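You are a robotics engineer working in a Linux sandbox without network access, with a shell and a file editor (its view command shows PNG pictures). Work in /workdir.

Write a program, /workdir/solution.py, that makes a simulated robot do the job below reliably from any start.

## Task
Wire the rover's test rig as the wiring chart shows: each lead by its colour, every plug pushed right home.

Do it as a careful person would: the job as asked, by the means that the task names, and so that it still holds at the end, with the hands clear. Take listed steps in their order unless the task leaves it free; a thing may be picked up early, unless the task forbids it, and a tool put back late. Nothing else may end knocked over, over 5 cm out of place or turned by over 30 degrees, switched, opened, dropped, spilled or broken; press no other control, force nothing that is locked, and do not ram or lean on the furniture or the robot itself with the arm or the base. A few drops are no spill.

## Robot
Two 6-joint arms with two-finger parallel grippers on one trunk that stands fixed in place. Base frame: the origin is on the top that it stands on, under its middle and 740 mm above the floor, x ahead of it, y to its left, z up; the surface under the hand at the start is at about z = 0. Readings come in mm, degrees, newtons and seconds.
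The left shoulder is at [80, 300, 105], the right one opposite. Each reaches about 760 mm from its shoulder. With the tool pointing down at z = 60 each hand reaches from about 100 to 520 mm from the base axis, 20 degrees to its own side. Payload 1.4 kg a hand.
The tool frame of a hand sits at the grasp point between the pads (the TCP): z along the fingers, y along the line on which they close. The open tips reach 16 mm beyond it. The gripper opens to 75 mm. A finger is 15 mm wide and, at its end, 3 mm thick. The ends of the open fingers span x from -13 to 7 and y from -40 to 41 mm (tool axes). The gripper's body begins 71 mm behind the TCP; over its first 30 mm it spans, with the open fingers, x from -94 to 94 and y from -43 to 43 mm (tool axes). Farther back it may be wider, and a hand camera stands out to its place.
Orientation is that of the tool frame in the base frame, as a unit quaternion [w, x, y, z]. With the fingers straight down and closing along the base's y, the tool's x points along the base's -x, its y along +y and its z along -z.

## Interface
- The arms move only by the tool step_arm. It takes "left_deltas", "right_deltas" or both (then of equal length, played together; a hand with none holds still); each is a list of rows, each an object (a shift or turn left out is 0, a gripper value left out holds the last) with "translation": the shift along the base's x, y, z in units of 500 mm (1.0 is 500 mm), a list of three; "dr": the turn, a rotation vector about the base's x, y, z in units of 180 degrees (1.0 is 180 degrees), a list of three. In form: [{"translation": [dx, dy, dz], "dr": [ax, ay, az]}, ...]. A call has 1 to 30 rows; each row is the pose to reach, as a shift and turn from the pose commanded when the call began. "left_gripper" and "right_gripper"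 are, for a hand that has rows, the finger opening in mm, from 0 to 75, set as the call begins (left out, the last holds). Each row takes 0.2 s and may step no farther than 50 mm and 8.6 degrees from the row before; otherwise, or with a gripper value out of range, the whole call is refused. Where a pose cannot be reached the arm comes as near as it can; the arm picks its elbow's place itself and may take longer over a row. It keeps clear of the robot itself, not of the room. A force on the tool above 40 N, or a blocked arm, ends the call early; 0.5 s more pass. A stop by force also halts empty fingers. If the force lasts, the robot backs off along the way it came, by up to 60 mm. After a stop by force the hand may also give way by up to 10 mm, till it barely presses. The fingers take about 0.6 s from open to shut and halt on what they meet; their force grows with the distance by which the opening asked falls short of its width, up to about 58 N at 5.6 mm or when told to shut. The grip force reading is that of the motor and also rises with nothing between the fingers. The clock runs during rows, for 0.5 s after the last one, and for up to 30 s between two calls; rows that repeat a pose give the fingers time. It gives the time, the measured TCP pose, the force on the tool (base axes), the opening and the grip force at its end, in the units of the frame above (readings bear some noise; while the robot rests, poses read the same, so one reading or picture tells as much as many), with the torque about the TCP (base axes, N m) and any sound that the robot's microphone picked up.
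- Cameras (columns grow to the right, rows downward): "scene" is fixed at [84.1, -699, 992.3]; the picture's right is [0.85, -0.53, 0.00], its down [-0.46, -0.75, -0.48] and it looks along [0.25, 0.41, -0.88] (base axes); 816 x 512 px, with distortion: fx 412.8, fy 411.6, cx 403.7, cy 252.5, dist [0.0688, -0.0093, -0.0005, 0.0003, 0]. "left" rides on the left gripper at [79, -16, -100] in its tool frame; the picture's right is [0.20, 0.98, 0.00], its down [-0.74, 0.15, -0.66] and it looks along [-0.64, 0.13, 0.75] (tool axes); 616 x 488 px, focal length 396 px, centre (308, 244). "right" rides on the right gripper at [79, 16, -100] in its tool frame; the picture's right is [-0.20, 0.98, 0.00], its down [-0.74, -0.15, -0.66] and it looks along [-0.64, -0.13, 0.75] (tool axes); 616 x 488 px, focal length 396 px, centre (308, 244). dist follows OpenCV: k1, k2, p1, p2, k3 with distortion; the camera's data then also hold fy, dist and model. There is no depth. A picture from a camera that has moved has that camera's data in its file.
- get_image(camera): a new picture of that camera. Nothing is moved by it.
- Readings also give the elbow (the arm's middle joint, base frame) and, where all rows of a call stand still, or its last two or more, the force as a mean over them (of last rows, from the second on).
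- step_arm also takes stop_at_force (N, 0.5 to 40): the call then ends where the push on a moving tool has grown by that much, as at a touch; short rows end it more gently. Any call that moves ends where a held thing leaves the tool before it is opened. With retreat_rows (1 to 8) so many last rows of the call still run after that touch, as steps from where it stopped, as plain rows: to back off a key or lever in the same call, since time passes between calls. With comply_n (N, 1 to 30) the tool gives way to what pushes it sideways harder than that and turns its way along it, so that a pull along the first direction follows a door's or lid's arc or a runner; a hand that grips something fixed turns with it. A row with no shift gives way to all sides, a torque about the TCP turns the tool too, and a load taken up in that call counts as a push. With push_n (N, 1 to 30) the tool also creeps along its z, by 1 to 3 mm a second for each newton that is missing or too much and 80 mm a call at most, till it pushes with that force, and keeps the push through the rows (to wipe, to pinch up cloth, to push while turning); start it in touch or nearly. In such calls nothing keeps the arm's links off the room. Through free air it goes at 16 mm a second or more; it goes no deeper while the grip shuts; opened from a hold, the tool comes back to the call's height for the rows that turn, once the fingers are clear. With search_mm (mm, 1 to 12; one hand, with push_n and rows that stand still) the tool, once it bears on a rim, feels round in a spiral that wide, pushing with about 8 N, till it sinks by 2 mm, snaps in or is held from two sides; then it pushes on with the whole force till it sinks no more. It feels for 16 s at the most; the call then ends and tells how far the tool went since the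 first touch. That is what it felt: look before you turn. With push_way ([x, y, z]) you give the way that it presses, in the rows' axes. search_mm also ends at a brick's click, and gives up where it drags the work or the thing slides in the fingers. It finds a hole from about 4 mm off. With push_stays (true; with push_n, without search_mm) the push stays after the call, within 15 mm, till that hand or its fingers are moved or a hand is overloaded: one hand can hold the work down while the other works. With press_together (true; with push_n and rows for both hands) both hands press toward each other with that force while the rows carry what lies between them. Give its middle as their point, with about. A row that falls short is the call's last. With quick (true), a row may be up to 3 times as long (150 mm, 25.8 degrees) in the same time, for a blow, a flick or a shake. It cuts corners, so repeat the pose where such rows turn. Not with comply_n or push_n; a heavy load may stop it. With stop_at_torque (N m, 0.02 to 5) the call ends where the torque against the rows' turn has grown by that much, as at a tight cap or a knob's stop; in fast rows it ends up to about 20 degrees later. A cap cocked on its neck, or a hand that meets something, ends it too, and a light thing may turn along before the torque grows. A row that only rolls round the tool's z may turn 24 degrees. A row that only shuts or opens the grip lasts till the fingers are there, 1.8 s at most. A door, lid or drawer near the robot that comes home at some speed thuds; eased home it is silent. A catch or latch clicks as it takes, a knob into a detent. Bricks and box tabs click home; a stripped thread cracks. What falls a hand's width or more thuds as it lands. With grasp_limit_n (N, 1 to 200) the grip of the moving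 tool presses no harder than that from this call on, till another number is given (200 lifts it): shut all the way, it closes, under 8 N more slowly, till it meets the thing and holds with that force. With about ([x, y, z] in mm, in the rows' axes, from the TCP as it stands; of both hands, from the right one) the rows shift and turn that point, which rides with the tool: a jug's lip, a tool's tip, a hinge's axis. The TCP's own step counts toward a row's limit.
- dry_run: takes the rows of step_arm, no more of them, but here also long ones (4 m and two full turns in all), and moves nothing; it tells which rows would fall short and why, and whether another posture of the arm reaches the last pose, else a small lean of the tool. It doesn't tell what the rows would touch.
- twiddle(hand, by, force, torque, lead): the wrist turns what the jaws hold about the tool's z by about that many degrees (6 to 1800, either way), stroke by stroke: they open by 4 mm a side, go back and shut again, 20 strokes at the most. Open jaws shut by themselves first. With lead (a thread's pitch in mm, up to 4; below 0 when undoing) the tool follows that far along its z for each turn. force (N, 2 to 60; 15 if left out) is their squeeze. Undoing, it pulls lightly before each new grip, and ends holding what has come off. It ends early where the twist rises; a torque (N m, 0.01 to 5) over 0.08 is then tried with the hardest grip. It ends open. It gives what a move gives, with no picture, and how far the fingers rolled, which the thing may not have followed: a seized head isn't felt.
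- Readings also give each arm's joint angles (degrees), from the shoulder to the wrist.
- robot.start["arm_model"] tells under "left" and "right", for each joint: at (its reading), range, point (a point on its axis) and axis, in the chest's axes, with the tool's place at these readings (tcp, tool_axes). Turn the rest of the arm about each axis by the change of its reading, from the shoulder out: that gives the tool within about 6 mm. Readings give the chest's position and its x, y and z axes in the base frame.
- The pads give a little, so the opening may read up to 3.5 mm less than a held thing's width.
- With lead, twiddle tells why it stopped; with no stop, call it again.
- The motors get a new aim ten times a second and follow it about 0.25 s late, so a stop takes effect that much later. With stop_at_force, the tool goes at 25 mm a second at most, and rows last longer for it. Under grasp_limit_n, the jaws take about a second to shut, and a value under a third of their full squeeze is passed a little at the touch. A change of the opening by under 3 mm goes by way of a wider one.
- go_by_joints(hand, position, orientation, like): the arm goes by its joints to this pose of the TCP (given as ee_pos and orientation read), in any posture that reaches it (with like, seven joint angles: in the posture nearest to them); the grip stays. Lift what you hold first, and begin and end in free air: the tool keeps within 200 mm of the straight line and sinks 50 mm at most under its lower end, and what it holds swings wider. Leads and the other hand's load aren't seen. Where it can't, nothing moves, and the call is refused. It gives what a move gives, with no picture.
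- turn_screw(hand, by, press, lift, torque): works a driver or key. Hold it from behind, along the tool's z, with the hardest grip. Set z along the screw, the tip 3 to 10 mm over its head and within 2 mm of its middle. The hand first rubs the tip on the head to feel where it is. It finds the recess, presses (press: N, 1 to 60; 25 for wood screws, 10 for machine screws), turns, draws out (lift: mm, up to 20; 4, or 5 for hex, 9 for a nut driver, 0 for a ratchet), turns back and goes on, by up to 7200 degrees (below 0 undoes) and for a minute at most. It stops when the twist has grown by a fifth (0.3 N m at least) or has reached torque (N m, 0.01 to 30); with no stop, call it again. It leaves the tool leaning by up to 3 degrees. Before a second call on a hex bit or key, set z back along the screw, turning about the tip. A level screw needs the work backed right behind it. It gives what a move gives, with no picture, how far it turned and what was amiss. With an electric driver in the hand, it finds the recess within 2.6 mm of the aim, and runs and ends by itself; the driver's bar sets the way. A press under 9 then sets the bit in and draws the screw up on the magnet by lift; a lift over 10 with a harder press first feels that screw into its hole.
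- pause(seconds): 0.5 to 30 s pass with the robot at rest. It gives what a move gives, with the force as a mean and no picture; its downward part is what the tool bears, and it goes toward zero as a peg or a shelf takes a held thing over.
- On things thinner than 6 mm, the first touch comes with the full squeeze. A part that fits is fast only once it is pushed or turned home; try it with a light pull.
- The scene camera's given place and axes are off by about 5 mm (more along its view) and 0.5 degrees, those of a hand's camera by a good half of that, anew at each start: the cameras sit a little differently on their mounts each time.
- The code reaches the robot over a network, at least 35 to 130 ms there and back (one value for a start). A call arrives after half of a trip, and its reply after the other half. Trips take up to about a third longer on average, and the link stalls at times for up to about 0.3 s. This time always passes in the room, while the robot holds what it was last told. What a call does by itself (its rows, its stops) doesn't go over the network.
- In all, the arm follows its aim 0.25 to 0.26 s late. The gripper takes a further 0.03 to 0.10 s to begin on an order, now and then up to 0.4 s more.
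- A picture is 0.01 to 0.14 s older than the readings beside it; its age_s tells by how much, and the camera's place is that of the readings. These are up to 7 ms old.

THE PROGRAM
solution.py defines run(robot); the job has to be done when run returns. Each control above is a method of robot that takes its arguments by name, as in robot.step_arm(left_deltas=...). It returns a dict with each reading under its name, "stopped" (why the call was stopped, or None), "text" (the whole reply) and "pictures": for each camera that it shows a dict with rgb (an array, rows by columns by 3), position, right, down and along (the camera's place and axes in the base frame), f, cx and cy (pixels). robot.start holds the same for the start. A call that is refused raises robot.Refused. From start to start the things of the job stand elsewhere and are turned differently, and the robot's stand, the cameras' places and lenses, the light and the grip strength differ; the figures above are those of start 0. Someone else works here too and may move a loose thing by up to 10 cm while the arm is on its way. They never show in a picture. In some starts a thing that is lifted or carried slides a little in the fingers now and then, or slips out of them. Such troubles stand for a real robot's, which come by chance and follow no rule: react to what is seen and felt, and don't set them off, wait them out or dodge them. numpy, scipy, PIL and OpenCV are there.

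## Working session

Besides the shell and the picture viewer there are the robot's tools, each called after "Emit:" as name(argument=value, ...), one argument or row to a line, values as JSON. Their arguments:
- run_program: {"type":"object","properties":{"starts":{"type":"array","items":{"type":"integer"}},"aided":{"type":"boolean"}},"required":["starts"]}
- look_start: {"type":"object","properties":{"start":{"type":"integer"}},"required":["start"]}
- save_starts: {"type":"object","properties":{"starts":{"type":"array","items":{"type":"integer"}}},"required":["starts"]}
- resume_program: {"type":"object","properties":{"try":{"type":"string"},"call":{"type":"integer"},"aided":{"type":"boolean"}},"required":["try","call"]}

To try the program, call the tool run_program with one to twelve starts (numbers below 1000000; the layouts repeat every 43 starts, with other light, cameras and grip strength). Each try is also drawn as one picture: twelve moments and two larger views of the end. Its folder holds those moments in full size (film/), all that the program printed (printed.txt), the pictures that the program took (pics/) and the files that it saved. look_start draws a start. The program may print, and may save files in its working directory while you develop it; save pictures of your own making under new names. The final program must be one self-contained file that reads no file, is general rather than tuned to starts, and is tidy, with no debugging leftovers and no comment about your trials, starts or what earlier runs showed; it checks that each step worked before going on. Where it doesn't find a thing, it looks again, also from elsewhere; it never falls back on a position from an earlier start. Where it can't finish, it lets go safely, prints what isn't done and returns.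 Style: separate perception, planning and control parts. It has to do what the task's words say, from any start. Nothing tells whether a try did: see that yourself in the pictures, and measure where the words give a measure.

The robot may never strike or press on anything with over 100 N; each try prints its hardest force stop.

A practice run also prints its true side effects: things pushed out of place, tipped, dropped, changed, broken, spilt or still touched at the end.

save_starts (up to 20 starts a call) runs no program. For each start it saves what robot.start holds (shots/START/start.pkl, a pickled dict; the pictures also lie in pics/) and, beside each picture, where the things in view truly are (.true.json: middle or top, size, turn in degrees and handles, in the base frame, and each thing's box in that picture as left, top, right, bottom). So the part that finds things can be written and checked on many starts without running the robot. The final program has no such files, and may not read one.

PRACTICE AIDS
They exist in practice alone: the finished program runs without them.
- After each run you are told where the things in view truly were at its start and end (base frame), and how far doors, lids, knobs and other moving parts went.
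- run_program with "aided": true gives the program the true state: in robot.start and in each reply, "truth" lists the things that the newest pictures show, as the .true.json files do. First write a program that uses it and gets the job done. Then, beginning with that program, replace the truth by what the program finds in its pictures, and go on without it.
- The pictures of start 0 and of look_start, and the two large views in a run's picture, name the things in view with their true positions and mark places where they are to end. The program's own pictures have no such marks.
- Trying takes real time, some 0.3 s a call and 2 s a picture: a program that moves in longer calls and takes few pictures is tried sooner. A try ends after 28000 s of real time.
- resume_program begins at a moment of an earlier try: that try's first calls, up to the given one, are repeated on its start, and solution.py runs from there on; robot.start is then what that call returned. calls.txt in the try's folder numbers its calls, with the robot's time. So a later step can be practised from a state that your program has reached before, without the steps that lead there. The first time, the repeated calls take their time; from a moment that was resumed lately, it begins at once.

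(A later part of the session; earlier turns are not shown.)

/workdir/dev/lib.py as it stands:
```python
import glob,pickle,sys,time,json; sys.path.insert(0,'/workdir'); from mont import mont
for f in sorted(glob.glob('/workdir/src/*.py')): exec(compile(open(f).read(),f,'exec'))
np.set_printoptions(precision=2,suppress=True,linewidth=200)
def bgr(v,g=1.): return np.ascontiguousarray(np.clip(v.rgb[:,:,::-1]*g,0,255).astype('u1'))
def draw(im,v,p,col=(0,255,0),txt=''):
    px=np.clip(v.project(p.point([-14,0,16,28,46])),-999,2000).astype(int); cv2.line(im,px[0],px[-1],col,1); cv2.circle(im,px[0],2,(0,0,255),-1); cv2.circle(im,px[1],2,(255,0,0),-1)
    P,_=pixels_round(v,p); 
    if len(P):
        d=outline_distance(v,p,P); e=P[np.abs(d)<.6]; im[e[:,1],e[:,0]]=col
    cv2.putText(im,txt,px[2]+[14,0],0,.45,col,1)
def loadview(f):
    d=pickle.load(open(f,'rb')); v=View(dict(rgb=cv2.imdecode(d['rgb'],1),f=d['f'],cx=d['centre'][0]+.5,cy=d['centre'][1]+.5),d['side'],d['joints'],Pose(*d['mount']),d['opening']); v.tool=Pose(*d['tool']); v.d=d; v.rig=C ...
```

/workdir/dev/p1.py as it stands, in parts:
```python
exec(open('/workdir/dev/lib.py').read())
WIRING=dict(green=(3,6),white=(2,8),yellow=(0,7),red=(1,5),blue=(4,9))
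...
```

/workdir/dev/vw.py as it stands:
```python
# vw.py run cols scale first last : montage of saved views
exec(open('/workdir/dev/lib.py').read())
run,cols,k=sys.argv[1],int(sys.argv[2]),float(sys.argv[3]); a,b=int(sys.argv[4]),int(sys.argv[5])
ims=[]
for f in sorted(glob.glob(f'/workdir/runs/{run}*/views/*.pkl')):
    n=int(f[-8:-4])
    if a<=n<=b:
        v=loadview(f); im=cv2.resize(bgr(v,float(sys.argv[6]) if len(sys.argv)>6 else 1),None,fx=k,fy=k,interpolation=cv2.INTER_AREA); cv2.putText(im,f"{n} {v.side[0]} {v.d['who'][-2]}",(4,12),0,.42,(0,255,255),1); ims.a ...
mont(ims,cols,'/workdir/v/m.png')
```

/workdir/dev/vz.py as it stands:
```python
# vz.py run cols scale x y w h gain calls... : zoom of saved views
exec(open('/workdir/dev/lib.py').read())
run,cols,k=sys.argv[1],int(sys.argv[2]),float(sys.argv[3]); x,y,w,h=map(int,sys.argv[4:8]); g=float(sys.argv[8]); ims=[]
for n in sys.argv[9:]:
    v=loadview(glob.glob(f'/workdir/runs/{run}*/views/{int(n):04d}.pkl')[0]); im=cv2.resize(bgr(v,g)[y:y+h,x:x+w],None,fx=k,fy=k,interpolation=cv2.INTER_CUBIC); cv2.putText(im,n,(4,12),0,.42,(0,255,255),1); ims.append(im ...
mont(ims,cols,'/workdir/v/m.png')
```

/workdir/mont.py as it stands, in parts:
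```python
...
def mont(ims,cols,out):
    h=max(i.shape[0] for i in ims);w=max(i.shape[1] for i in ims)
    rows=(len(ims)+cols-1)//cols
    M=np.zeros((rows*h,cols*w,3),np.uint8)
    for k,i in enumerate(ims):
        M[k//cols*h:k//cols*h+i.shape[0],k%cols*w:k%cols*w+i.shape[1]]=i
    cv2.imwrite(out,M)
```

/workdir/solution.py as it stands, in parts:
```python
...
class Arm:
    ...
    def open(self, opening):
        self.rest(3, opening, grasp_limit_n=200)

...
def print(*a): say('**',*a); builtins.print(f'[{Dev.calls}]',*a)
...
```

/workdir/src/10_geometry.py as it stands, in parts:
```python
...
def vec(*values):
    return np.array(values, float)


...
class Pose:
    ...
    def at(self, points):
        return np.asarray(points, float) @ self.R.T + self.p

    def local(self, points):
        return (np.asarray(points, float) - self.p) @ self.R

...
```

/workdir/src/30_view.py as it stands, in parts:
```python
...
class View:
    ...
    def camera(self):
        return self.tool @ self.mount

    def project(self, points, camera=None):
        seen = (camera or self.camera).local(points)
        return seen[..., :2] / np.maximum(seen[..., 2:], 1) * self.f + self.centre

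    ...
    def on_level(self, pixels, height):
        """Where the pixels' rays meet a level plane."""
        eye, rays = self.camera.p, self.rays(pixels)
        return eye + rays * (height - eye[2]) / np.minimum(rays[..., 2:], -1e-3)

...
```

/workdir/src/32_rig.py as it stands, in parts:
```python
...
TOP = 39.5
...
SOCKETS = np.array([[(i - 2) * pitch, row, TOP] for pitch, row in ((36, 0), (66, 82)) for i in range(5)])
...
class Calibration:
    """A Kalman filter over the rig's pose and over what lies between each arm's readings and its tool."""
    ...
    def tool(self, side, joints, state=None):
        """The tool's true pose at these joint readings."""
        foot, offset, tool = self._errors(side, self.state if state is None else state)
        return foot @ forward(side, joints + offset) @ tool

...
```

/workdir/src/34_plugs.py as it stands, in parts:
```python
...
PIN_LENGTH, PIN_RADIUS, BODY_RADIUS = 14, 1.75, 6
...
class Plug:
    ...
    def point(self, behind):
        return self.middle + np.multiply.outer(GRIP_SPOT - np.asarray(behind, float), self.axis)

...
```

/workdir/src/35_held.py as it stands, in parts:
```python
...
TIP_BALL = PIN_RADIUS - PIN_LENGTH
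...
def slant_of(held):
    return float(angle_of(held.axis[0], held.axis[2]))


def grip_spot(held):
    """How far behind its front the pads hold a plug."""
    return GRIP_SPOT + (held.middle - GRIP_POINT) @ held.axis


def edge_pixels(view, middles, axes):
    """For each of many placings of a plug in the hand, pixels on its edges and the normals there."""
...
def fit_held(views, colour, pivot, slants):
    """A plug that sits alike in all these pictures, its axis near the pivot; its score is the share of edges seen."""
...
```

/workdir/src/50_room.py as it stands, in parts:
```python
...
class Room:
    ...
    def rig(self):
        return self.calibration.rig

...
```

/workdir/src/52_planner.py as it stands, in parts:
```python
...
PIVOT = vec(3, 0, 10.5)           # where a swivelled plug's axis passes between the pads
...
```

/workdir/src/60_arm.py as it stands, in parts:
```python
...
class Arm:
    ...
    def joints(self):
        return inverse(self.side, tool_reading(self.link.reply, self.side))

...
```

```bash
cd /workdir; awk -F'[][]' '$2<1360' runs/040_start12/log.txt | cut -c1-170
```

```text
[19] rig [ 279.3 -193.     0. ] -97 right
[23] chart [ 491.4 -234.    -5. ] -89 {'red': (1, 5), 'green': (3, 6), 'blue': (4, 9), 'yellow': (0, 7), 'white': (2, 8)}
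[43] search [red[ 193. -593.    6.] rig[410. -43.] y-162 d-0 s0.91 red[ 475. -498.    7.] rig[287. 228.] y19 d-0 s0.89] [green[ 339. -571.    4.] rig[373. 100.] y173 d-0 
[43] search [green[ 339. -571.    4.] rig[373. 100.] y173 d-0 s0.82 green[ 628. -641.    5.] rig[414. 394.] y-17 d-0 s0.78]
[43] > relay right green[ 339. -571.    4.] rig[373. 100.] y173 d-0 s0.82 G(right t9 toward) green[ 235. -507.    6.] rig[320. -10.] y160 d-0 s0.00
[43] > pick right green[ 339. -571.    4.] rig[373. 100.] y173 d-0 s0.82 G(right t9 toward)
[51]   < pick [green[ 339. -565.    7.] rig[368.  99.] y174 d0 s0.80 G(right t9 toward)] 1s
[56] search [green[ 235. -507.    6.] rig[320. -10.] y160 d-0 s0.00 green[ 511. -601.    6.] rig[386. 274.] y-19 d0 s0.00]
[56] > pick right green[ 511. -601.    6.] rig[386. 274.] y-19 d0 s0.00 G(right t33 away)
[67]   < pick [green[ 512. -601.    5.] rig[386. 276.] y-19 d0 s0.72 G(right t33 away)] 1s
[67] > lay_out right L(D end [ -97. -136.])
[70]   swivel S([-54.  -28.   18.5] y-6 a-57 t38)
[89]    sits True slant 22.4 s 21.9 mid [ 5.  -0.8 15.3] sc 0.52
[107] ** Trying again: the green plug and its socket could not be made out.
[109] > put_down right L(D end [ -97. -137.])
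[171] search [green[ 93. -81.   5.] rig[ -90. -194.] y79 d-1 s0.85 green[194. -95.   5.] rig[-86. -92.] y118 d0 s0.84]
[171] > pick right green[194. -95.   5.] rig[-86. -92.] y118 d0 s0.84 G(right t26 away)
[182]   < pick [green[194. -95.   3.] rig[-86. -92.] y119 d-0 s0.84 G(right t26 away)] 1s
[182] > lay_out right L(D end [ -42. -173.])
[185]   swivel S([-135.  -41.    0.] y-6 a-64 t38)
[204]    sits True slant 22.1 s 20.2 mid [ 4.3 -0.6 13.7] sc 0.52
[220]      aim [-0.2 -0.9] h 8.6 lag 1.7 landed [-4.4 -3.6] slant 20.0 s 17.6 mid [ 6.6 -0.2 10.2] sc 0.78 3
[229]      aim [ 0.2 -0. ] h 5.1 lower True -1.8
[232]    ! heard: snap
[233]     HOME green D depth 13.9 t 400.7
[238] search [green[ 87. -96.   9.] rig[ -74. -198.] y119 d17 s0.84]
[238] > pick right green[ 87. -96.   9.] rig[ -74. -198.] y119 d17 s0.84 G(right t18 away)
[252]   < pick [green[ 87. -96.   7.] rig[ -75. -198.] y118 d18 s0.78 G(right t18 away)] 2s
[252]   swivel S([-54.  -28.   18.5] y-6 a-54 t38)
[276]    sits True slant 21.2 s 19.5 mid [ 4.  -0.4 13.1] sc 0.66
[289]      aim [1.2 0.2] h 7.8 lag 1.8 landed [-5.6 -1.9] slant 19.1 s 17.1 mid [ 6.2 -0.1  9.9] sc 0.77 3
[299]      aim [-0.4 -0. ] h 2.8 lower True -0.6
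[302]    ! heard: snap
[303]     HOME green RANGE SENSOR depth 13.7 t 510.0
[306] search [white[ 489. -189.    6.] rig[-22. 211.] y-95 d-1 s0.72 white[580. 145.   5.] rig[-364.  268.] y18 d-0 s0.68]
[306] > relay left white[580. 145.   5.] rig[-364.  268.] y18 d-0 s0.68 G(left t26 away) white[429.  71.   6.] rig[-275.  125.] y60 d-0 s0.00
[306] > pick left white[580. 145.   5.] rig[-364.  268.] y18 d-0 s0.68 G(left t26 away)
[318]   SETBACK in pick the fingers did not close on the white plug alone
[318]   SETBACK in relay the fingers did not close on the white plug alone
[318] ** Trying again: the fingers did not close on the white plug alone.
[329] search [white[ 490. -193.    6.] rig[-18. 212.] y-87 d-0 s0.70 white[314.  37.   3.] rig[-229.   14.] y-159 d-0 s0.69]
[329] > relay right white[314.  37.   3.] rig[-229.   14.] y-159 d-0 s0.69 G(right t9 toward) white[335.  36.   6.] rig[-230.   35.] y120 d-0 s0.00
[329] > pick right white[314.  37.   3.] rig[-229.   14.] y-159 d-0 s0.69 G(right t9 toward)
[344]   < pick [white[321.  31.   8.] rig[-224.   21.] y-159 d0 s0.83 G(right t0 toward)] 2s
[349] search [white[335.  36.   6.] rig[-230.   35.] y120 d-0 s0.00 white[ 490. -193.    6.] rig[-18. 212.] y-87 d-0 s0.70]
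[349] > pick right white[335.  36.   6.] rig[-230.   35.] y120 d-0 s0.00 G(right t26 away)
[361]   < pick [white[324.  38.   6.] rig[-231.   24.] y141 d0 s0.78 G(right t26 away)] 1s
[361] > lay_out right L(LIGHT STRIP end [255.  68.])
[364]   swivel S([170.  10.   0.] y69 a-64 t38)
[385]    sits True slant 12.9 s 18.5 mid [ 3.5 -0.6 12.5] sc 0.80
[398]      aim [ 1.6 -0.5] h 7.5 lag 2.0 landed [-6.4  0.4] slant 12.6 s 17.2 mid [ 4.6 -0.2 10.9] sc 0.88 3
[407]      aim [-0.1 -0.1] h 4.9 lower True -1.7
[410]    ! heard: snap
[411]     HOME white LIGHT STRIP depth 12.9 t 688.9
[416] search [white[ 261. -441.    8.] rig[252.   8.] y-75 d17 s0.77]
[416] > pick right white[ 261. -441.    8.] rig[252.   8.] y-75 d17 s0.77 G(right t0 away)
[428]   < pick [white[ 263. -442.    7.] rig[253.  10.] y-77 d10 s0.85 G(right t33 away)] 3s
[428]   swivel S([140.   54.   18.5] y-6 a-47 t38)
[448]    sits True slant 27.1 s 21.3 mid [ 5.  -0.7 14.4] sc 0.63
[478]      aim [0.6 2.8] h 14.5 lag 1.8 landed [-8.9 -6.8] slant 25.3 s 16.7 mid [ 8.4 -0.1  7.8] sc 0.71 3
[490]      aim [-0.1  0.3] h 3.8 lag 1.9 landed [-1.2  2.8] slant 20.5 s 15.7 mid [9.2 0.  7.1] sc 0.93 4
[500]      aim [0.2 0.2] h 4.0 lag 1.7 landed [ 0.1 -1.4] slant 19.4 s 14.2 mid [10.4  0.2  5.3] sc 0.93 5
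[514]      aim [ 0.4 -0.2] h 5.0 lag 1.9 landed [0.1 2.2] slant 20.0 s 15.1 mid [9.8 0.1 6.3] sc 0.84 6
[531]      aim [0.3 0.3] h 7.3 lag 1.6 landed [-1.1 -4.7] slant 18.1 s 12.1 mid [11.9  0.5  2.9] sc 0.84 7
[546]      aim [ 0.3 -0.1] h 3.4 lag 2.2 landed [-0.1  5.4] slant 20.4 s 15.1 mid [10.   0.1  6.2] sc 0.86 8
[555]      aim [-0.   0.2] h 4.0 lower True -0.1
[563] ** Trying again: the white plug did not snap home.
[565] > put_down right L(LIGHT STRIP end [256.  67.])
[571] search [white[ 293. -414.    7.] rig[222.  38.] y-37 d9 s0.83]
[571] > pick right white[ 293. -414.    7.] rig[222.  38.] y-37 d9 s0.83 G(right t33 away)
[583]   < pick [white[ 292. -415.    6.] rig[224.  37.] y-38 d-1 s0.73 G(right t33 away)] 2s
[583]   swivel S([ 72.  -28.   18.5] y-21 a-58 t38)
[605]    sits True slant 26.2 s 23.0 mid [ 5.7 -1.5 16.1] sc 0.58
[639]      aim [ -0.4 -13.9] h 14.4 lag 1.4 landed [ 9.5 -4.3] slant 20.5 s 18.2 mid [ 9.2 -0.1  9.8] sc 0.89 3
[683]      aim [ -0.7 -10.2] h 33.9 lower True -0.1
[691] ** Trying again: the white plug did not snap home.
[693] > put_down right L(LIGHT STRIP end [256.  67.])
[694]    ! stopped stopped in row 4 (right hand): the held thing left the tool; the commanded pose is now the measured one
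[695]   SETBACK in put_down the right arm was stopped: stopped in row 4 (right hand): the held thing left the tool; the commanded pose is now the measured one
[704] search [white[ 308. -346.   22.] rig[153.  45.] y167 d17 s0.62]
[704] > unplug right white 8
[706]    (not registered)
[708]   SETBACK in unplug the white plug slipped out of the fingers
[708] ** Trying again: the white plug slipped out of the fingers.
[713] search [white[ 234. -198.   25.] rig[ 15. -39.] y80 d12 s0.72]
[713] > unplug right white 8
[715]    (not registered)
[717]   SETBACK in unplug the white plug slipped out of the fingers
[717] ** Trying again: the white plug slipped out of the fingers.
[720] search [yellow[469. 119.   6.] rig[-324.  165.] y2 d-0 s0.82 yellow[176. 115.   3.] rig[-292. -126.] y-179 d0 s0.80]
[720] > pick right yellow[469. 119.   6.] rig[-324.  165.] y2 d-0 s0.82 G(right t40 away)
[732]   < pick [yellow[490.  98.   2.] rig[-305.  188.] y1 d-1 s0.75 G(right t40 away)] 2s
[732] > lay_out right L(A end [-205. -135.])
[735]   swivel S([-150.  -41.    0.] y-5 a-51 t38)
[755]    (not registered)
[755]    sits True slant 12.7 s 19.6 mid [ 3.7 -0.3 13.6] sc 0.77
[770]      aim [ 0.8 -0.2] h 8.8 lag 1.8 landed [-4.8 -2.9] slant 10.2 s 14.2 mid [7.7 0.1 7.5] sc 0.91 3
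[787]      aim [-0.  -0.3] h 4.7 lower True -1.0
[795] ** Trying again: the yellow plug did not snap home.
[797] > put_down right L(A end [-197. -130.])
[818] search [yellow[224.  41.   6.] rig[-214.  -67.] y121 d0 s0.79]
[818] > pick right yellow[224.  41.   6.] rig[-214.  -67.] y121 d0 s0.79 G(right t26 away)
[829]   < pick [yellow[234.  28.   4.] rig[-202.  -56.] y120 d2 s0.84 G(right t26 away)] 2s
[829] > lay_out right L(A end [-262.   14.])
[832]   swivel S([-150.  -41.    0.] y-6 a-62 t38)
[852]    sits True slant 22.0 s 20.9 mid [ 4.6 -1.2 14.4] sc 0.69
[864]      aim [-0.8 -0.8] h 9.0 lag 1.6 landed [-5.2 -4.3] slant 20.1 s 18.2 mid [ 7.  -0.3 10.7] sc 0.80 3
[873]      aim [-0.  -0.1] h 3.5 lower True -1.1
[881] ** Trying again: the yellow plug did not snap home.
[883] > put_down right L(A end [-256.   15.])
[894] search [yellow[330.  55.   5.] rig[-234.   38.] y92 d0 s0.80]
[894] > pick right yellow[330.  55.   5.] rig[-234.   38.] y92 d0 s0.80 G(right t26 away)
[906]   < pick [yellow[338.  47.   6.] rig[-227.   47.] y93 d-1 s0.82 G(right t26 away)] 2s
[906] > lay_out right L(A end [-203. -138.])
[909]   swivel S([-150.  -41.    0.] y-7 a-65 t38)
[930]    (not registered)
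[930]    sits True slant 28.5 s 18.7 mid [ 3.8 -0.6 12. ] sc 0.60
[944]      aim [ 0.5 -0. ] h 8.5 lag 2.0 landed [-5.8 -4. ] slant 25.6 s 15.2 mid [ 7.3 -0.2  6.6] sc 0.84 3
[960]      aim [ 0.1 -0.4] h 4.0 lower True -0.2
[964]    ! heard: snap
[965]     HOME yellow A depth 12.3 t 1567.9
[970] search [yellow[121.  18.   7.] rig[-177. -161.] y96 d10 s0.78]
[970] > pick right yellow[121.  18.   7.] rig[-177. -161.] y96 d10 s0.78 G(right t33 away)
[982]   < pick [yellow[122.  17.  10.] rig[-177. -160.] y94 d17 s0.79 G(right t0 away)] 1s
[982]   swivel S([-150.  -41.    0.] y-6 a-73 t38)
[1002]    sits True slant 23.5 s 14.2 mid [ 2.  -0.7  8.1] sc 0.64
[1014]      aim [-0.8  0.2] h 8.4 lag 1.9 landed [-6.2 -2.6] slant 21.7 s 12.4 mid [ 3.8 -0.2  5.5] sc 0.83 3
[1024]      aim [-0.2  0.2] h 3.6 lower True -0.4
[1028]    ! heard: snap
[1029]     HOME yellow TILT SENSOR depth 13.5 t 1665.1
[1032] search [red[ 193. -593.    6.] rig[422. -26.] y-162 d-0 s0.91 red[ 475. -498.    7.] rig[300. 244.] y19 d-0 s0.89]
[1032] > pick right red[ 475. -498.    7.] rig[300. 244.] y19 d-0 s0.89 G(right t33 away)
[1045]   < pick [red[ 476. -498.    5.] rig[300. 246.] y19 d-0 s0.83 G(right t33 away)] 2s
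[1045] > lay_out right L(LEFT MOTOR end [-265.  -54.])
[1048]   swivel S([-150.  -41.    0.] y-6 a-57 t32)
[1069]    sits True slant 17.6 s 17.6 mid [ 3.3 -0.7 11.4] sc 0.67
[1084]      aim [ 0.5 -1.3] h 10.6 lag 2.1 landed [-5.7 -4.6] slant 15.5 s 13.4 mid [ 6.5 -0.2  6.3] sc 0.84 3
[1098]      aim [ 0.  -0.6] h 3.5 lower True -2.2
[1102]    ! heard: snap
[1103]     HOME red LEFT MOTOR depth 13.6 t 1781.2
[1109] search [red[224. 128.  13.] rig[-299.  -64.] y93 d24 s0.86]
[1109] > pick right red[224. 128.  13.] rig[-299.  -64.] y93 d24 s0.86 G(right t9 away)
[1120]   < pick [red[226. 124.  13.] rig[-295.  -62.] y97 d18 s0.81 G(right t9 away)] 2s
[1120]   swivel S([-150.  -41.    0.] y-20 a-63 t38)
[1140]    sits True slant 15.6 s 19.0 mid [ 3.7 -0.3 12.8] sc 0.70
[1155]      aim [ 0.2 -1.7] h 7.9 lag 2.0 landed [-4.  -0.6] slant 14.5 s 17.4 mid [ 5.  -0.1 10.9] sc 0.80 3
[1165]      aim [ 0.3 -0.1] h 4.1 lower True -0.4
[1171]    ! heard: snap
[1172]     HOME red B depth 10.1 t 1888.7
[1175] search [blue[143. 266.   4.] rig[-429. -156.] y-168 d0 s0.83 blue[435. 324.   5.] rig[-513.  129.] y12 d-1 s0.83]
[1175] > relay left blue[435. 324.   5.] rig[-513.  129.] y12 d-1 s0.83 G(left t0 away) blue[405.  43.   6.] rig[-230.  125.] y-20 d-0 s0.00
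[1175] > pick left blue[435. 324.   5.] rig[-513.  129.] y12 d-1 s0.83 G(left t0 away)
[1190]   < pick [blue[430. 326.  -1.] rig[-515.  125.] y12 d1 s0.71 G(left t9 away)] 2s
[1195] search [blue[405.  43.   6.] rig[-230.  125.] y-20 d-0 s0.00 blue[183. 232.   4.] rig[-399. -113.] y139 d0 s0.00]
[1195] > pick right blue[405.  43.   6.] rig[-230.  125.] y-20 d-0 s0.00 G(right t33 away)
[1209]   < pick [blue[415.  38.   6.] rig[-226.  136.] y-27 d-1 s0.86 G(right t33 away)] 1s
[1209] > lay_out right L(RIGHT MOTOR end [288. -26.])
[1212]   swivel S([170.  10.   0.] y85 a-58 t32)
[1232]    sits True slant 2.2 s 15.7 mid [ 3.  -0.5 10.2] sc 0.71
[1245]      aim [ 0.4 -0. ] h 8.0 lag 1.7 landed [-6.3 -3. ] slant 2.1 s 11.7 mid [ 5.4 -0.3  6.1] sc 0.73 3
[1255]      aim [ 0.1 -0.3] h 4.2 lower True -0.9
[1259]    ! heard: snap
[1260]     HOME blue RIGHT MOTOR depth 14.0 t 2034.3
[1265] search [blue[ 152. -425.    8.] rig[259. -84.] y-109 d17 s0.83]
[1265] > pick right blue[ 152. -425.    8.] rig[259. -84.] y-109 d17 s0.83 G(right t0 away)
[1275]   < pick [blue[ 151. -423.    4.] rig[257. -85.] y-109 d18 s0.50 G(right t33 away)] 2s
[1275]   swivel S([170.  10.   0.] y70 a-39 t38)
[1292]    sits True slant 11.9 s 16.0 mid [ 2.9 -0.4 10.1] sc 0.69
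[1307]      aim [-1.6  0.5] h 8.9 lag 1.5 landed [-6.6 -4.8] slant 10.8 s 13.7 mid [ 4.7 -0.2  7.5] sc 0.80 3
[1316]      aim [-0.2  0. ] h 4.1 lower True -0.7
[1320]    ! heard: snap
[1321]     HOME blue E depth 13.6 t 2129.1
[1326] search [white[ 284. -200.   32.] rig[24. 27.] y-48 d33 s0.66]
[1326] > unplug right white 8
[1336]    ! heard: pop
[1338] > lay_out right L(C end [ -16. -189.])
[1342]    sits True slant 14.8 s 11.8 mid [ 1.8 -0.   6. ] sc 0.55
[1342] ** Trying again: socket C is out of reach.
[1344] > put_down right L(C end [ -16. -189.])
[1356] search [white[ 489. -155.    6.] rig[-41. 228.] y-89 d-1 s0.70 white[ 487. -128.    8.] rig[-67. 223.] y-97 d-2 s0.68]
[1356] ** Trying again: neither arm reaches the white lead.
```

View /workdir/runs/040_start12/film.png

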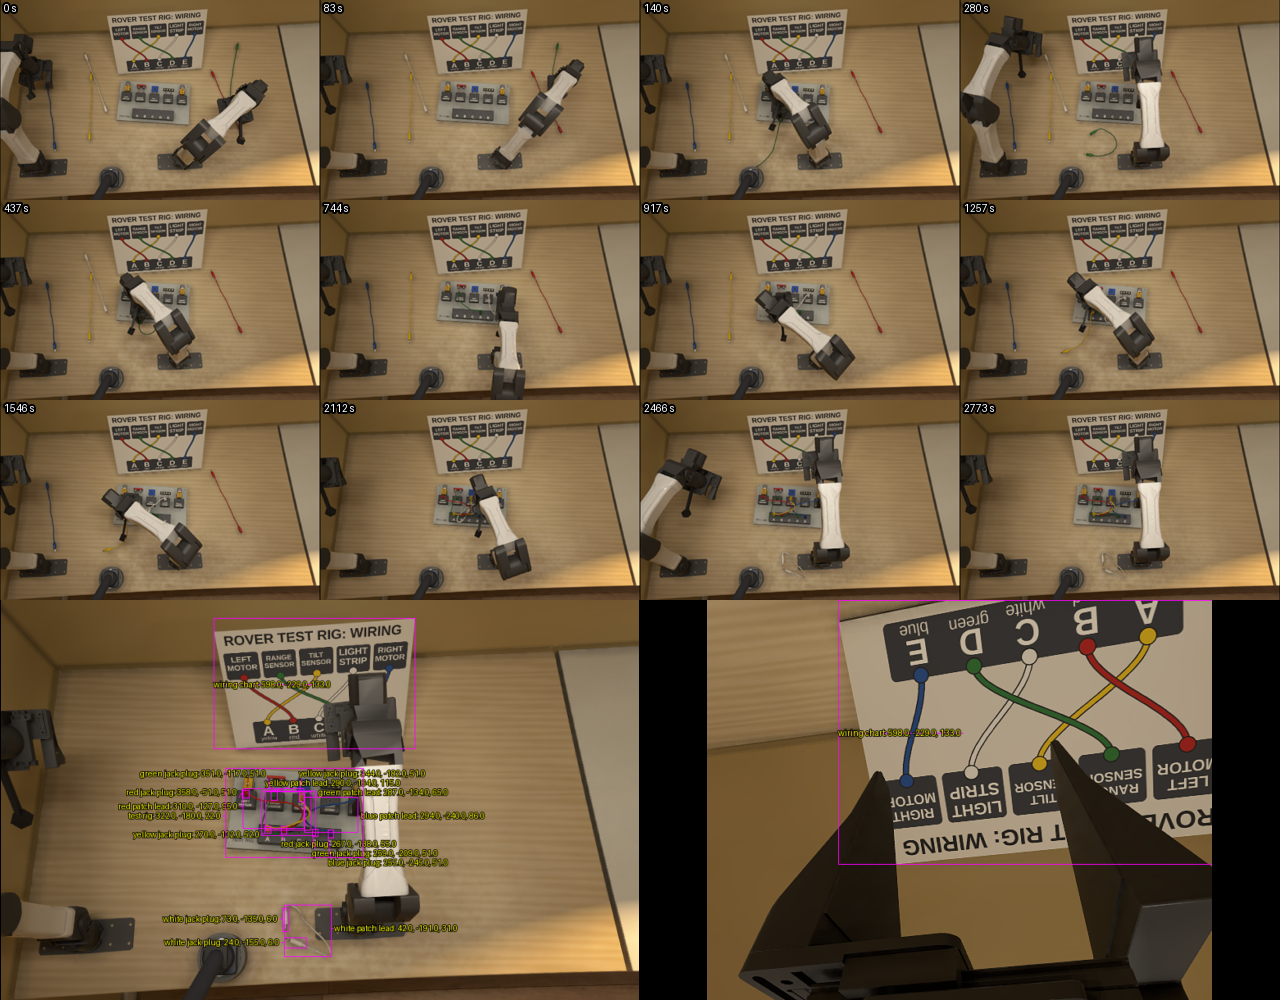

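```bash
cd /workdir && ls -l --time-style=full-iso runs/040_start12/ dev/tr.py | cut -c20-; sed -n '786,797p;1164,1175p' runs/040_start12/calls.txt | cut -c1-330; python3 dev/vw.py 040 4 .5 755 800 1.5
```

```text
agent 2530 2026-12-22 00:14:40.866830438 +0000 dev/tr.py



agent   37370 1970-01-01 00:00:00.000000000 +0000 calls.txt
agent    4096 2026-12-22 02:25:09.162754338 +0000 film
agent 1305408 1970-01-01 00:00:00.000000000 +0000 film.png
agent   20351 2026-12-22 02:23:10.402755492 +0000 log.txt
agent   20480 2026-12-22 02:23:09.518957125 +0000 pics
agent    2838 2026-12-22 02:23:10.402755492 +0000 printed.txt
agent  101560 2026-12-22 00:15:50.498377885 +0000 solution.py
agent   12288 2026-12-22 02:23:09.602755500 +0000 views
786 1270.5 s step_arm
787 1271.6 s step_arm
788 1272.9 s step_arm
789 1274.2 s step_arm
790 1275.5 s step_arm
791 1276.8 s step_arm
792 1278.0 s step_arm
793 1279.2 s step_arm
794 1280.5 s step_arm
795 1281.7 s step_arm
796 1283.2 s step_arm
797 1284.6 s step_arm
1164 1879.0 s step_arm
1165 1880.0 s step_arm
1166 1881.3 s step_arm
1167 1882.6 s step_arm
1168 1883.8 s step_arm
1169 1885.1 s step_arm
1170 1886.3 s step_arm
1171 1887.6 s step_arm
1172 1888.7 s step_arm
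1173 1890.1 s step_arm
1174 1891.8 s step_arm
1175 1893.2 s step_arm
```

View /workdir/v/m.png

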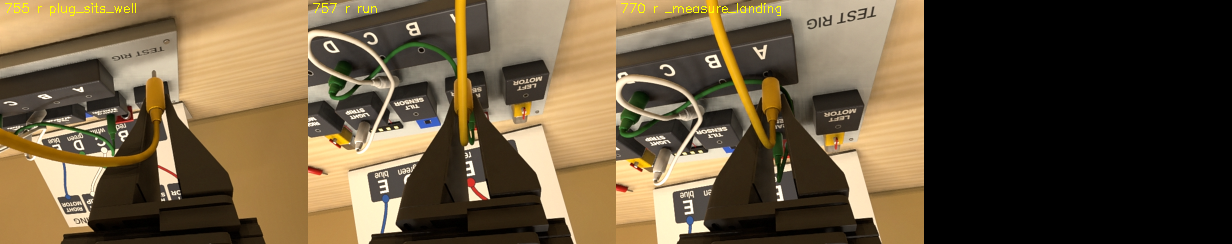

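```bash
cd /workdir && for d in runs/02[5-9]* runs/03*; do echo $d $(stat -c %y $d/solution.py | cut -c9-19) $(stat -c %y $d/printed.txt | cut -c9-19) $(tail -1 $d/calls.txt); done; ls -d runs/* | sed 's/_.*//' | uniq -c | awk '$1>1'; python3 - <<'E'
import os,glob
T={int(l.split()[0]):float(l.split()[1]) for l in open('runs/040_start12/calls.txt') if l.split()[0].isdigit()}
F=sorted(glob.glob('runs/040_start12/views/*.pkl')); t0=os.path.getmtime('runs/040_start12/solution.py'); last=(0,0,0,0)
for i,f in enumerate(F):
    n=int(f[-8:-4]); t=os.path.getmtime(f)-t0
    if n-last[0]>=45:
        print(n,'sim %.0f real %.0f | d calls %d pics %d sim %.0f real %.0f ratio %.2f'%(T[n],t,n-last[0],i-last[3],T[n]-last[1],t-last[2],(t-last[2])/(T[n]-last[1]))); last=(n,T[n],t,i)
E
```

```text
runs/025_start12 21 21:07:41 21 21:09:22 77 54.0 s get_image
runs/026_start12 21 21:10:36 21 21:13:02 105 90.9 s get_image
runs/027_start12 21 21:14:05 21 21:16:46 119 96.2 s get_image
runs/028_start12 21 21:19:08 21 21:29:03 400 338.2 s get_image
runs/029_start12 21 21:32:49 21 21:36:06 259 197.7 s get_image
runs/030_start12 21 21:38:28 21 21:38:36 162 159.8 s get_image
runs/030_start20 21 21:38:29 21 21:38:36 162 156.1 s get_image
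runs/030_start28 21 21:38:29 21 21:38:35 162 163.2 s get_image
runs/031_start12 21 22:06:05 21 22:06:16 7 9.1 s go_by_joints
runs/032_start12 21 22:07:04 21 22:09:59 106 145.8 s get_image
runs/033_start12 21 22:30:07 21 22:32:02 54 98.0 s go_by_joints
runs/034_start12 21 23:06:10 21 23:06:12
runs/035_start12 21 23:07:49 21 23:19:32 277 456.2 s get_image
runs/036_start12 21 23:28:34 21 23:31:27 82 121.0 s go_by_joints
runs/037_start12 21 23:32:32 21 23:42:30 264 407.3 s step_arm
runs/038_start12 21 23:47:13 21 23:52:38 144 227.8 s go_by_joints
runs/039_start12 21 23:55:42 22 00:02:02 1204 180.4 s dry_run
      3 runs/008
      3 runs/015
      2 runs/016
      2 runs/017
      3 runs/030
45 sim 78 real 117 | d calls 45 pics 18 sim 78 real 117 ratio 1.51
91 sim 158 real 301 | d calls 46 pics 6 sim 81 real 184 ratio 2.28
137 sim 232 real 434 | d calls 46 pics 11 sim 74 real 134 ratio 1.80
187 sim 337 real 610 | d calls 50 pics 17 sim 105 real 176 ratio 1.68
238 sim 411 real 822 | d calls 51 pics 4 sim 74 real 212 ratio 2.88
289 sim 489 real 1021 | d calls 51 pics 6 sim 78 real 199 ratio 2.54
334 sim 565 real 1176 | d calls 45 pics 7 sim 76 real 155 ratio 2.04
385 sim 654 real 1351 | d calls 51 pics 4 sim 88 real 175 ratio 1.98
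430 sim 721 real 1542 | d calls 45 pics 6 sim 68 real 191 ratio 2.82
478 sim 792 real 1800 | d calls 48 pics 3 sim 71 real 258 ratio 3.63
531 sim 868 real 2106 | d calls 53 pics 4 sim 76 real 306 ratio 4.04
585 sim 956 real 2361 | d calls 54 pics 5 sim 88 real 254 ratio 2.90
639 sim 1034 real 2650 | d calls 54 pics 3 sim 78 real 289 ratio 3.72
700 sim 1119 real 2981 | d calls 61 pics 1 sim 86 real 331 ratio 3.87
755 sim 1223 real 3184 | d calls 55 pics 9 sim 104 real 203 ratio 1.95
803 sim 1303 real 3413 | d calls 48 pics 3 sim 80 real 229 ratio 2.86
852 sim 1387 real 3597 | d calls 49 pics 10 sim 84 real 184 ratio 2.19
897 sim 1458 real 3807 | d calls 45 pics 6 sim 71 real 210 ratio 2.95
944 sim 1535 real 4039 | d calls 47 pics 5 sim 77 real 233 ratio 3.02
1002 sim 1627 real 4320 | d calls 58 pics 5 sim 92 real 281 ratio 3.06
1050 sim 1706 real 4545 | d calls 48 pics 5 sim 79 real 224 ratio 2.84
1109 sim 1793 real 4772 | d calls 59 pics 4 sim 87 real 227 ratio 2.63
1155 sim 1865 real 5006 | d calls 46 pics 6 sim 72 real 234 ratio 3.25
1200 sim 1938 real 5215 | d calls 45 pics 4 sim 73 real 208 ratio 2.85
1245 sim 2014 real 5426 | d calls 45 pics 4 sim 76 real 211 ratio 2.78
1292 sim 2088 real 5627 | d calls 47 pics 5 sim 74 real 201 ratio 2.71
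1342 sim 2173 real 5951 | d calls 50 pics 5 sim 85 real 325 ratio 3.84
1388 sim 2257 real 6211 | d calls 46 pics 15 sim 84 real 259 ratio 3.08
1434 sim 2338 real 6445 | d calls 46 pics 18 sim 82 real 235 ratio 2.87
1479 sim 2415 real 6662 | d calls 45 pics 17 sim 77 real 217 ratio 2.82
1525 sim 2492 real 6877 | d calls 46 pics 18 sim 76 real 216 ratio 2.83
1571 sim 2569 real 7097 | d calls 46 pics 17 sim 77 real 220 ratio 2.85
1616 sim 2641 real 7297 | d calls 45 pics 17 sim 73 real 200 ratio 2.76
1661 sim 2718 real 7499 | d calls 45 pics 17 sim 76 real 202 ratio 2.64tail: cannot open 'runs/034_start12/calls.txt' for reading: No such file or directory
```

```bash
cd /workdir && for d in runs/008* runs/015* runs/016* runs/017*; do echo $d $(stat -c %y $d/solution.py | cut -c9-19) $(stat -c %y $d/printed.txt | cut -c9-19) $(tail -1 $d/calls.txt); done; ls runs/040_start12/views | tr -d '.pkl' | tr '\n' ' ' | cut -c1-700; python3 dev/vz.py 040 4 1 158 0 300 260 1.3 89 91 107 450 478 490 500 514 531 546 607 639
```

```text
runs/008_start12 21 19:24:49 21 19:25:34 114 143.3 s step_arm
runs/008_start22 21 19:24:47 21 19:25:30 114 133.8 s step_arm
runs/008_start31 21 19:24:45 21 19:25:28 114 133.5 s step_arm
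runs/015_start12 21 19:50:40 21 19:52:12 93 137.7 s step_arm
runs/015_start20 21 19:50:39 21 19:52:26 102 156.0 s step_arm
runs/015_start31 21 19:50:40 21 19:52:18 102 139.3 s step_arm
runs/016_start28 21 19:54:42 21 19:56:38 109 179.0 s step_arm
runs/016_start8 21 19:54:40 21 19:56:37 109 173.0 s step_arm
runs/017_start28 21 19:57:25 21 19:57:26 182 286.4 s step_arm
runs/017_start8 21 19:57:25 21 19:57:26 182 274.1 s step_arm
0004 0006 0009 0011 0013 0015 0017 0019 0021 0023 0026 0028 0031 0033 0036 0038 0041 0043 0045 0047 0058 0060 0072 0089 0091 0107 0115 0117 0120 0123 0125 0127 0130 0132 0134 0137 0139 0141 0143 0146 0149 0151 0153 0155 0158 0160 0163 0166 0169 0171 0173 0175 0187 0204 0206 0220 0238 0240 0242 0254 0276 0278 0289 0309 0311 0324 0326 0329 0332 0334 0351 0353 0366 0385 0387 0398 0416 0418 0420 0430 0448 0450 0478 0490 0500 0514 0531 0546 0571 0573 0575 0585 0605 0607 0639 0700 0702 0704 0706 0713 0715 0722 0724 0737 0755 0757 0770 0803 0805 0808 0811 0813 0815 0818 0821 0823 0834 0852 0854 0864 0889 0891 0894 0897 0899 0911 0930 0932 0944 0970 0972 0974 0984 1002 1004 1014 1034 1036 1050 1069 
```

View /workdir/v/m.png

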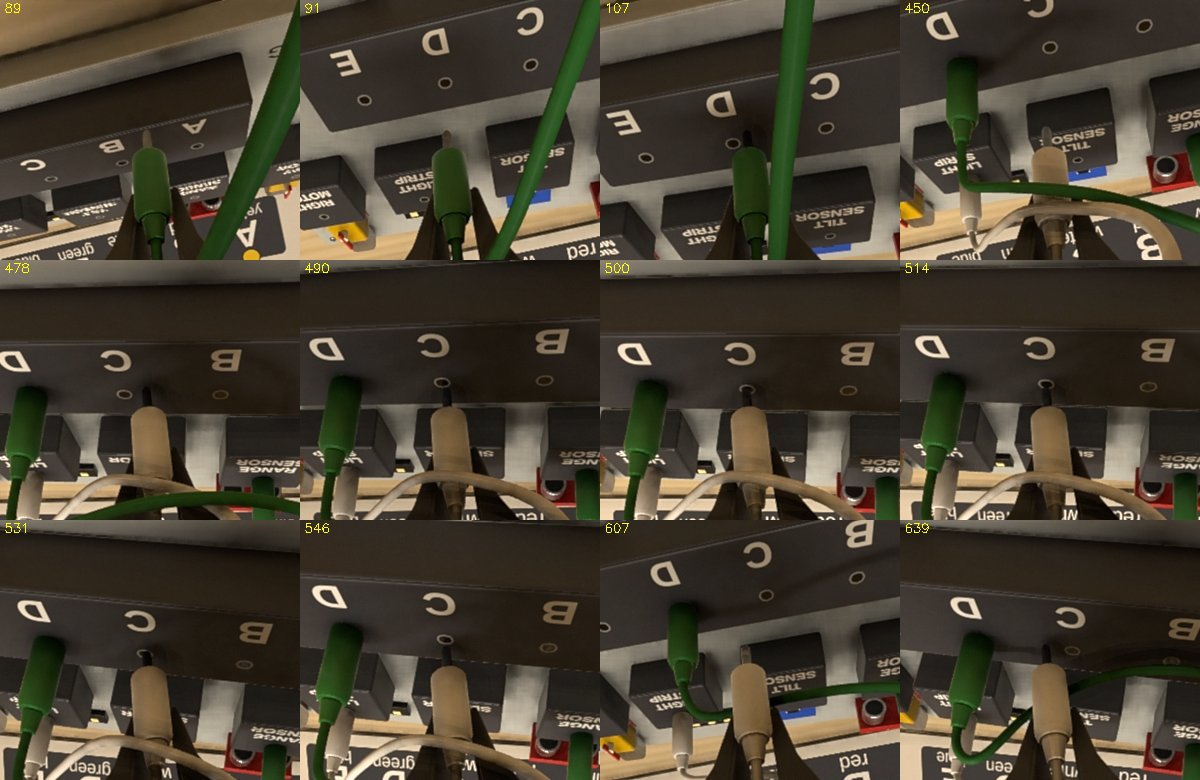

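```bash
cd /workdir && cat > dev/vo.py <<'E'
# vo.py run colour calls... : overlay of posterior sockets and fresh held fit
exec(open('/workdir/dev/lib.py').read())
run,col=sys.argv[1:3]; F=sorted(glob.glob(f'/workdir/runs/{run}*/views/*.pkl')); ims=[]; k=3; x0,y0,w,h=245,75,130,130
for n in sys.argv[3:]:
    i=[int(f[-8:-4]) for f in F].index(int(n)); v=loadview(F[i]); cal=Calibration(); cal.state=loadview(F[i+1]).d['state']; prior=v.tool; v.tool=cal.tool(v.side,v.joints); rig=cal.rig
    H=fit_held([v],col,PIVOT+vec(3,0,0),range(-24,57,4)); im=cv2.resize(bgr(v,1.7)[y0:y0+h,x0:x0+w],None,fx=k,fy=k,interpolation=cv2.INTER_CUBIC); T=lambda p:np.round((p-[x0,y0]+.5)*k-.5).astype(int)
    for p in v.project(rig.at(SOCKETS)): cv2.circle(im,T(np.clip(p,-999,999)),2,(0,0,255),-1)
    for p in edge_pixels(v,H.middle[None],H.axis[None])[0][0]: cv2.circle(im,T(p),1,(0,255,255),-1)
    b=v.tool.at(H.point(TIP_BALL)); L=v.on_level(v.project(H.point(TIP_BALL),v.mount),TOP+PIN_RADIUS)
    print(n,'tilt %.1f'%np.degrees(np.arccos(-v.tool.R[2,2])),'slant %.1f s %.1f sc %.2f'%(slant_of(H),grip_spot(H),H.score),'ball',rig.local(b).round(1),'landed',rig.local(L)[:2].round(1),'cam',rig.local(v.camera.p).round(0),'upd',(v.tool.p-prior.p).round(1),'q',v.joints.round(0))
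    cv2.putText(im,n,(4,12),0,.42,(0,255,255),1); ims.append(im)
mont(ims,3,'/workdir/v/m.png')
E
python3 dev/vo.py 040 white 478 490 500 514 531 546
```

```text
478 tilt 30.8 slant 19.1 s 20.1 sc 0.53 ball [-8.2  1.3 37.6] landed [-8.9 -4. ] cam [ -25. -128.  126.] upd [0.1 0.1 0.5] q [ 40. -13. 127.  48. 115.  38.]
490 tilt 31.2 slant 24.2 s 19.3 sc 0.52 ball [-0.7  6.  38.4] landed [-1.4  1.8] cam [ -23. -120.  125.] upd [-0.   0.2  0. ] q [ 38. -12. 127.  47. 115.  38.]
500 tilt 31.5 slant 24.6 s 19.4 sc 0.62 ball [ 0.9  3.3 37.1] landed [-0.3 -2.9] cam [ -22. -123.  123.] upd [ 0.1 -0.  -0. ] q [ 39. -12. 127.  48. 116.  38.]
514 tilt 32.7 slant 28.3 s 19.4 sc 0.65 ball [ 0.9  3.3 38.3] landed [ 0.1 -1.1] cam [ -22. -123.  121.] upd [-0.1  0.  -0.1] q [ 40. -12. 127.  47. 117.  38.]
531 tilt 34.7 slant 26.9 s 19.6 sc 0.47 ball [ 0.9  1.4 35.9] landed [-0.7 -7.4] cam [ -22. -128.  115.] upd [-0.1  0.1  0.1] q [ 43. -10. 128.  48. 121.  38.]
546 tilt 35.3 slant 26.8 s 19.6 sc 0.57 ball [ 0.6  6.9 38.3] landed [-0.3  2. ] cam [ -23. -123.  116.] upd [-0.   0.6  0.2] q [ 42. -11. 128.  47. 121.  38.]
```

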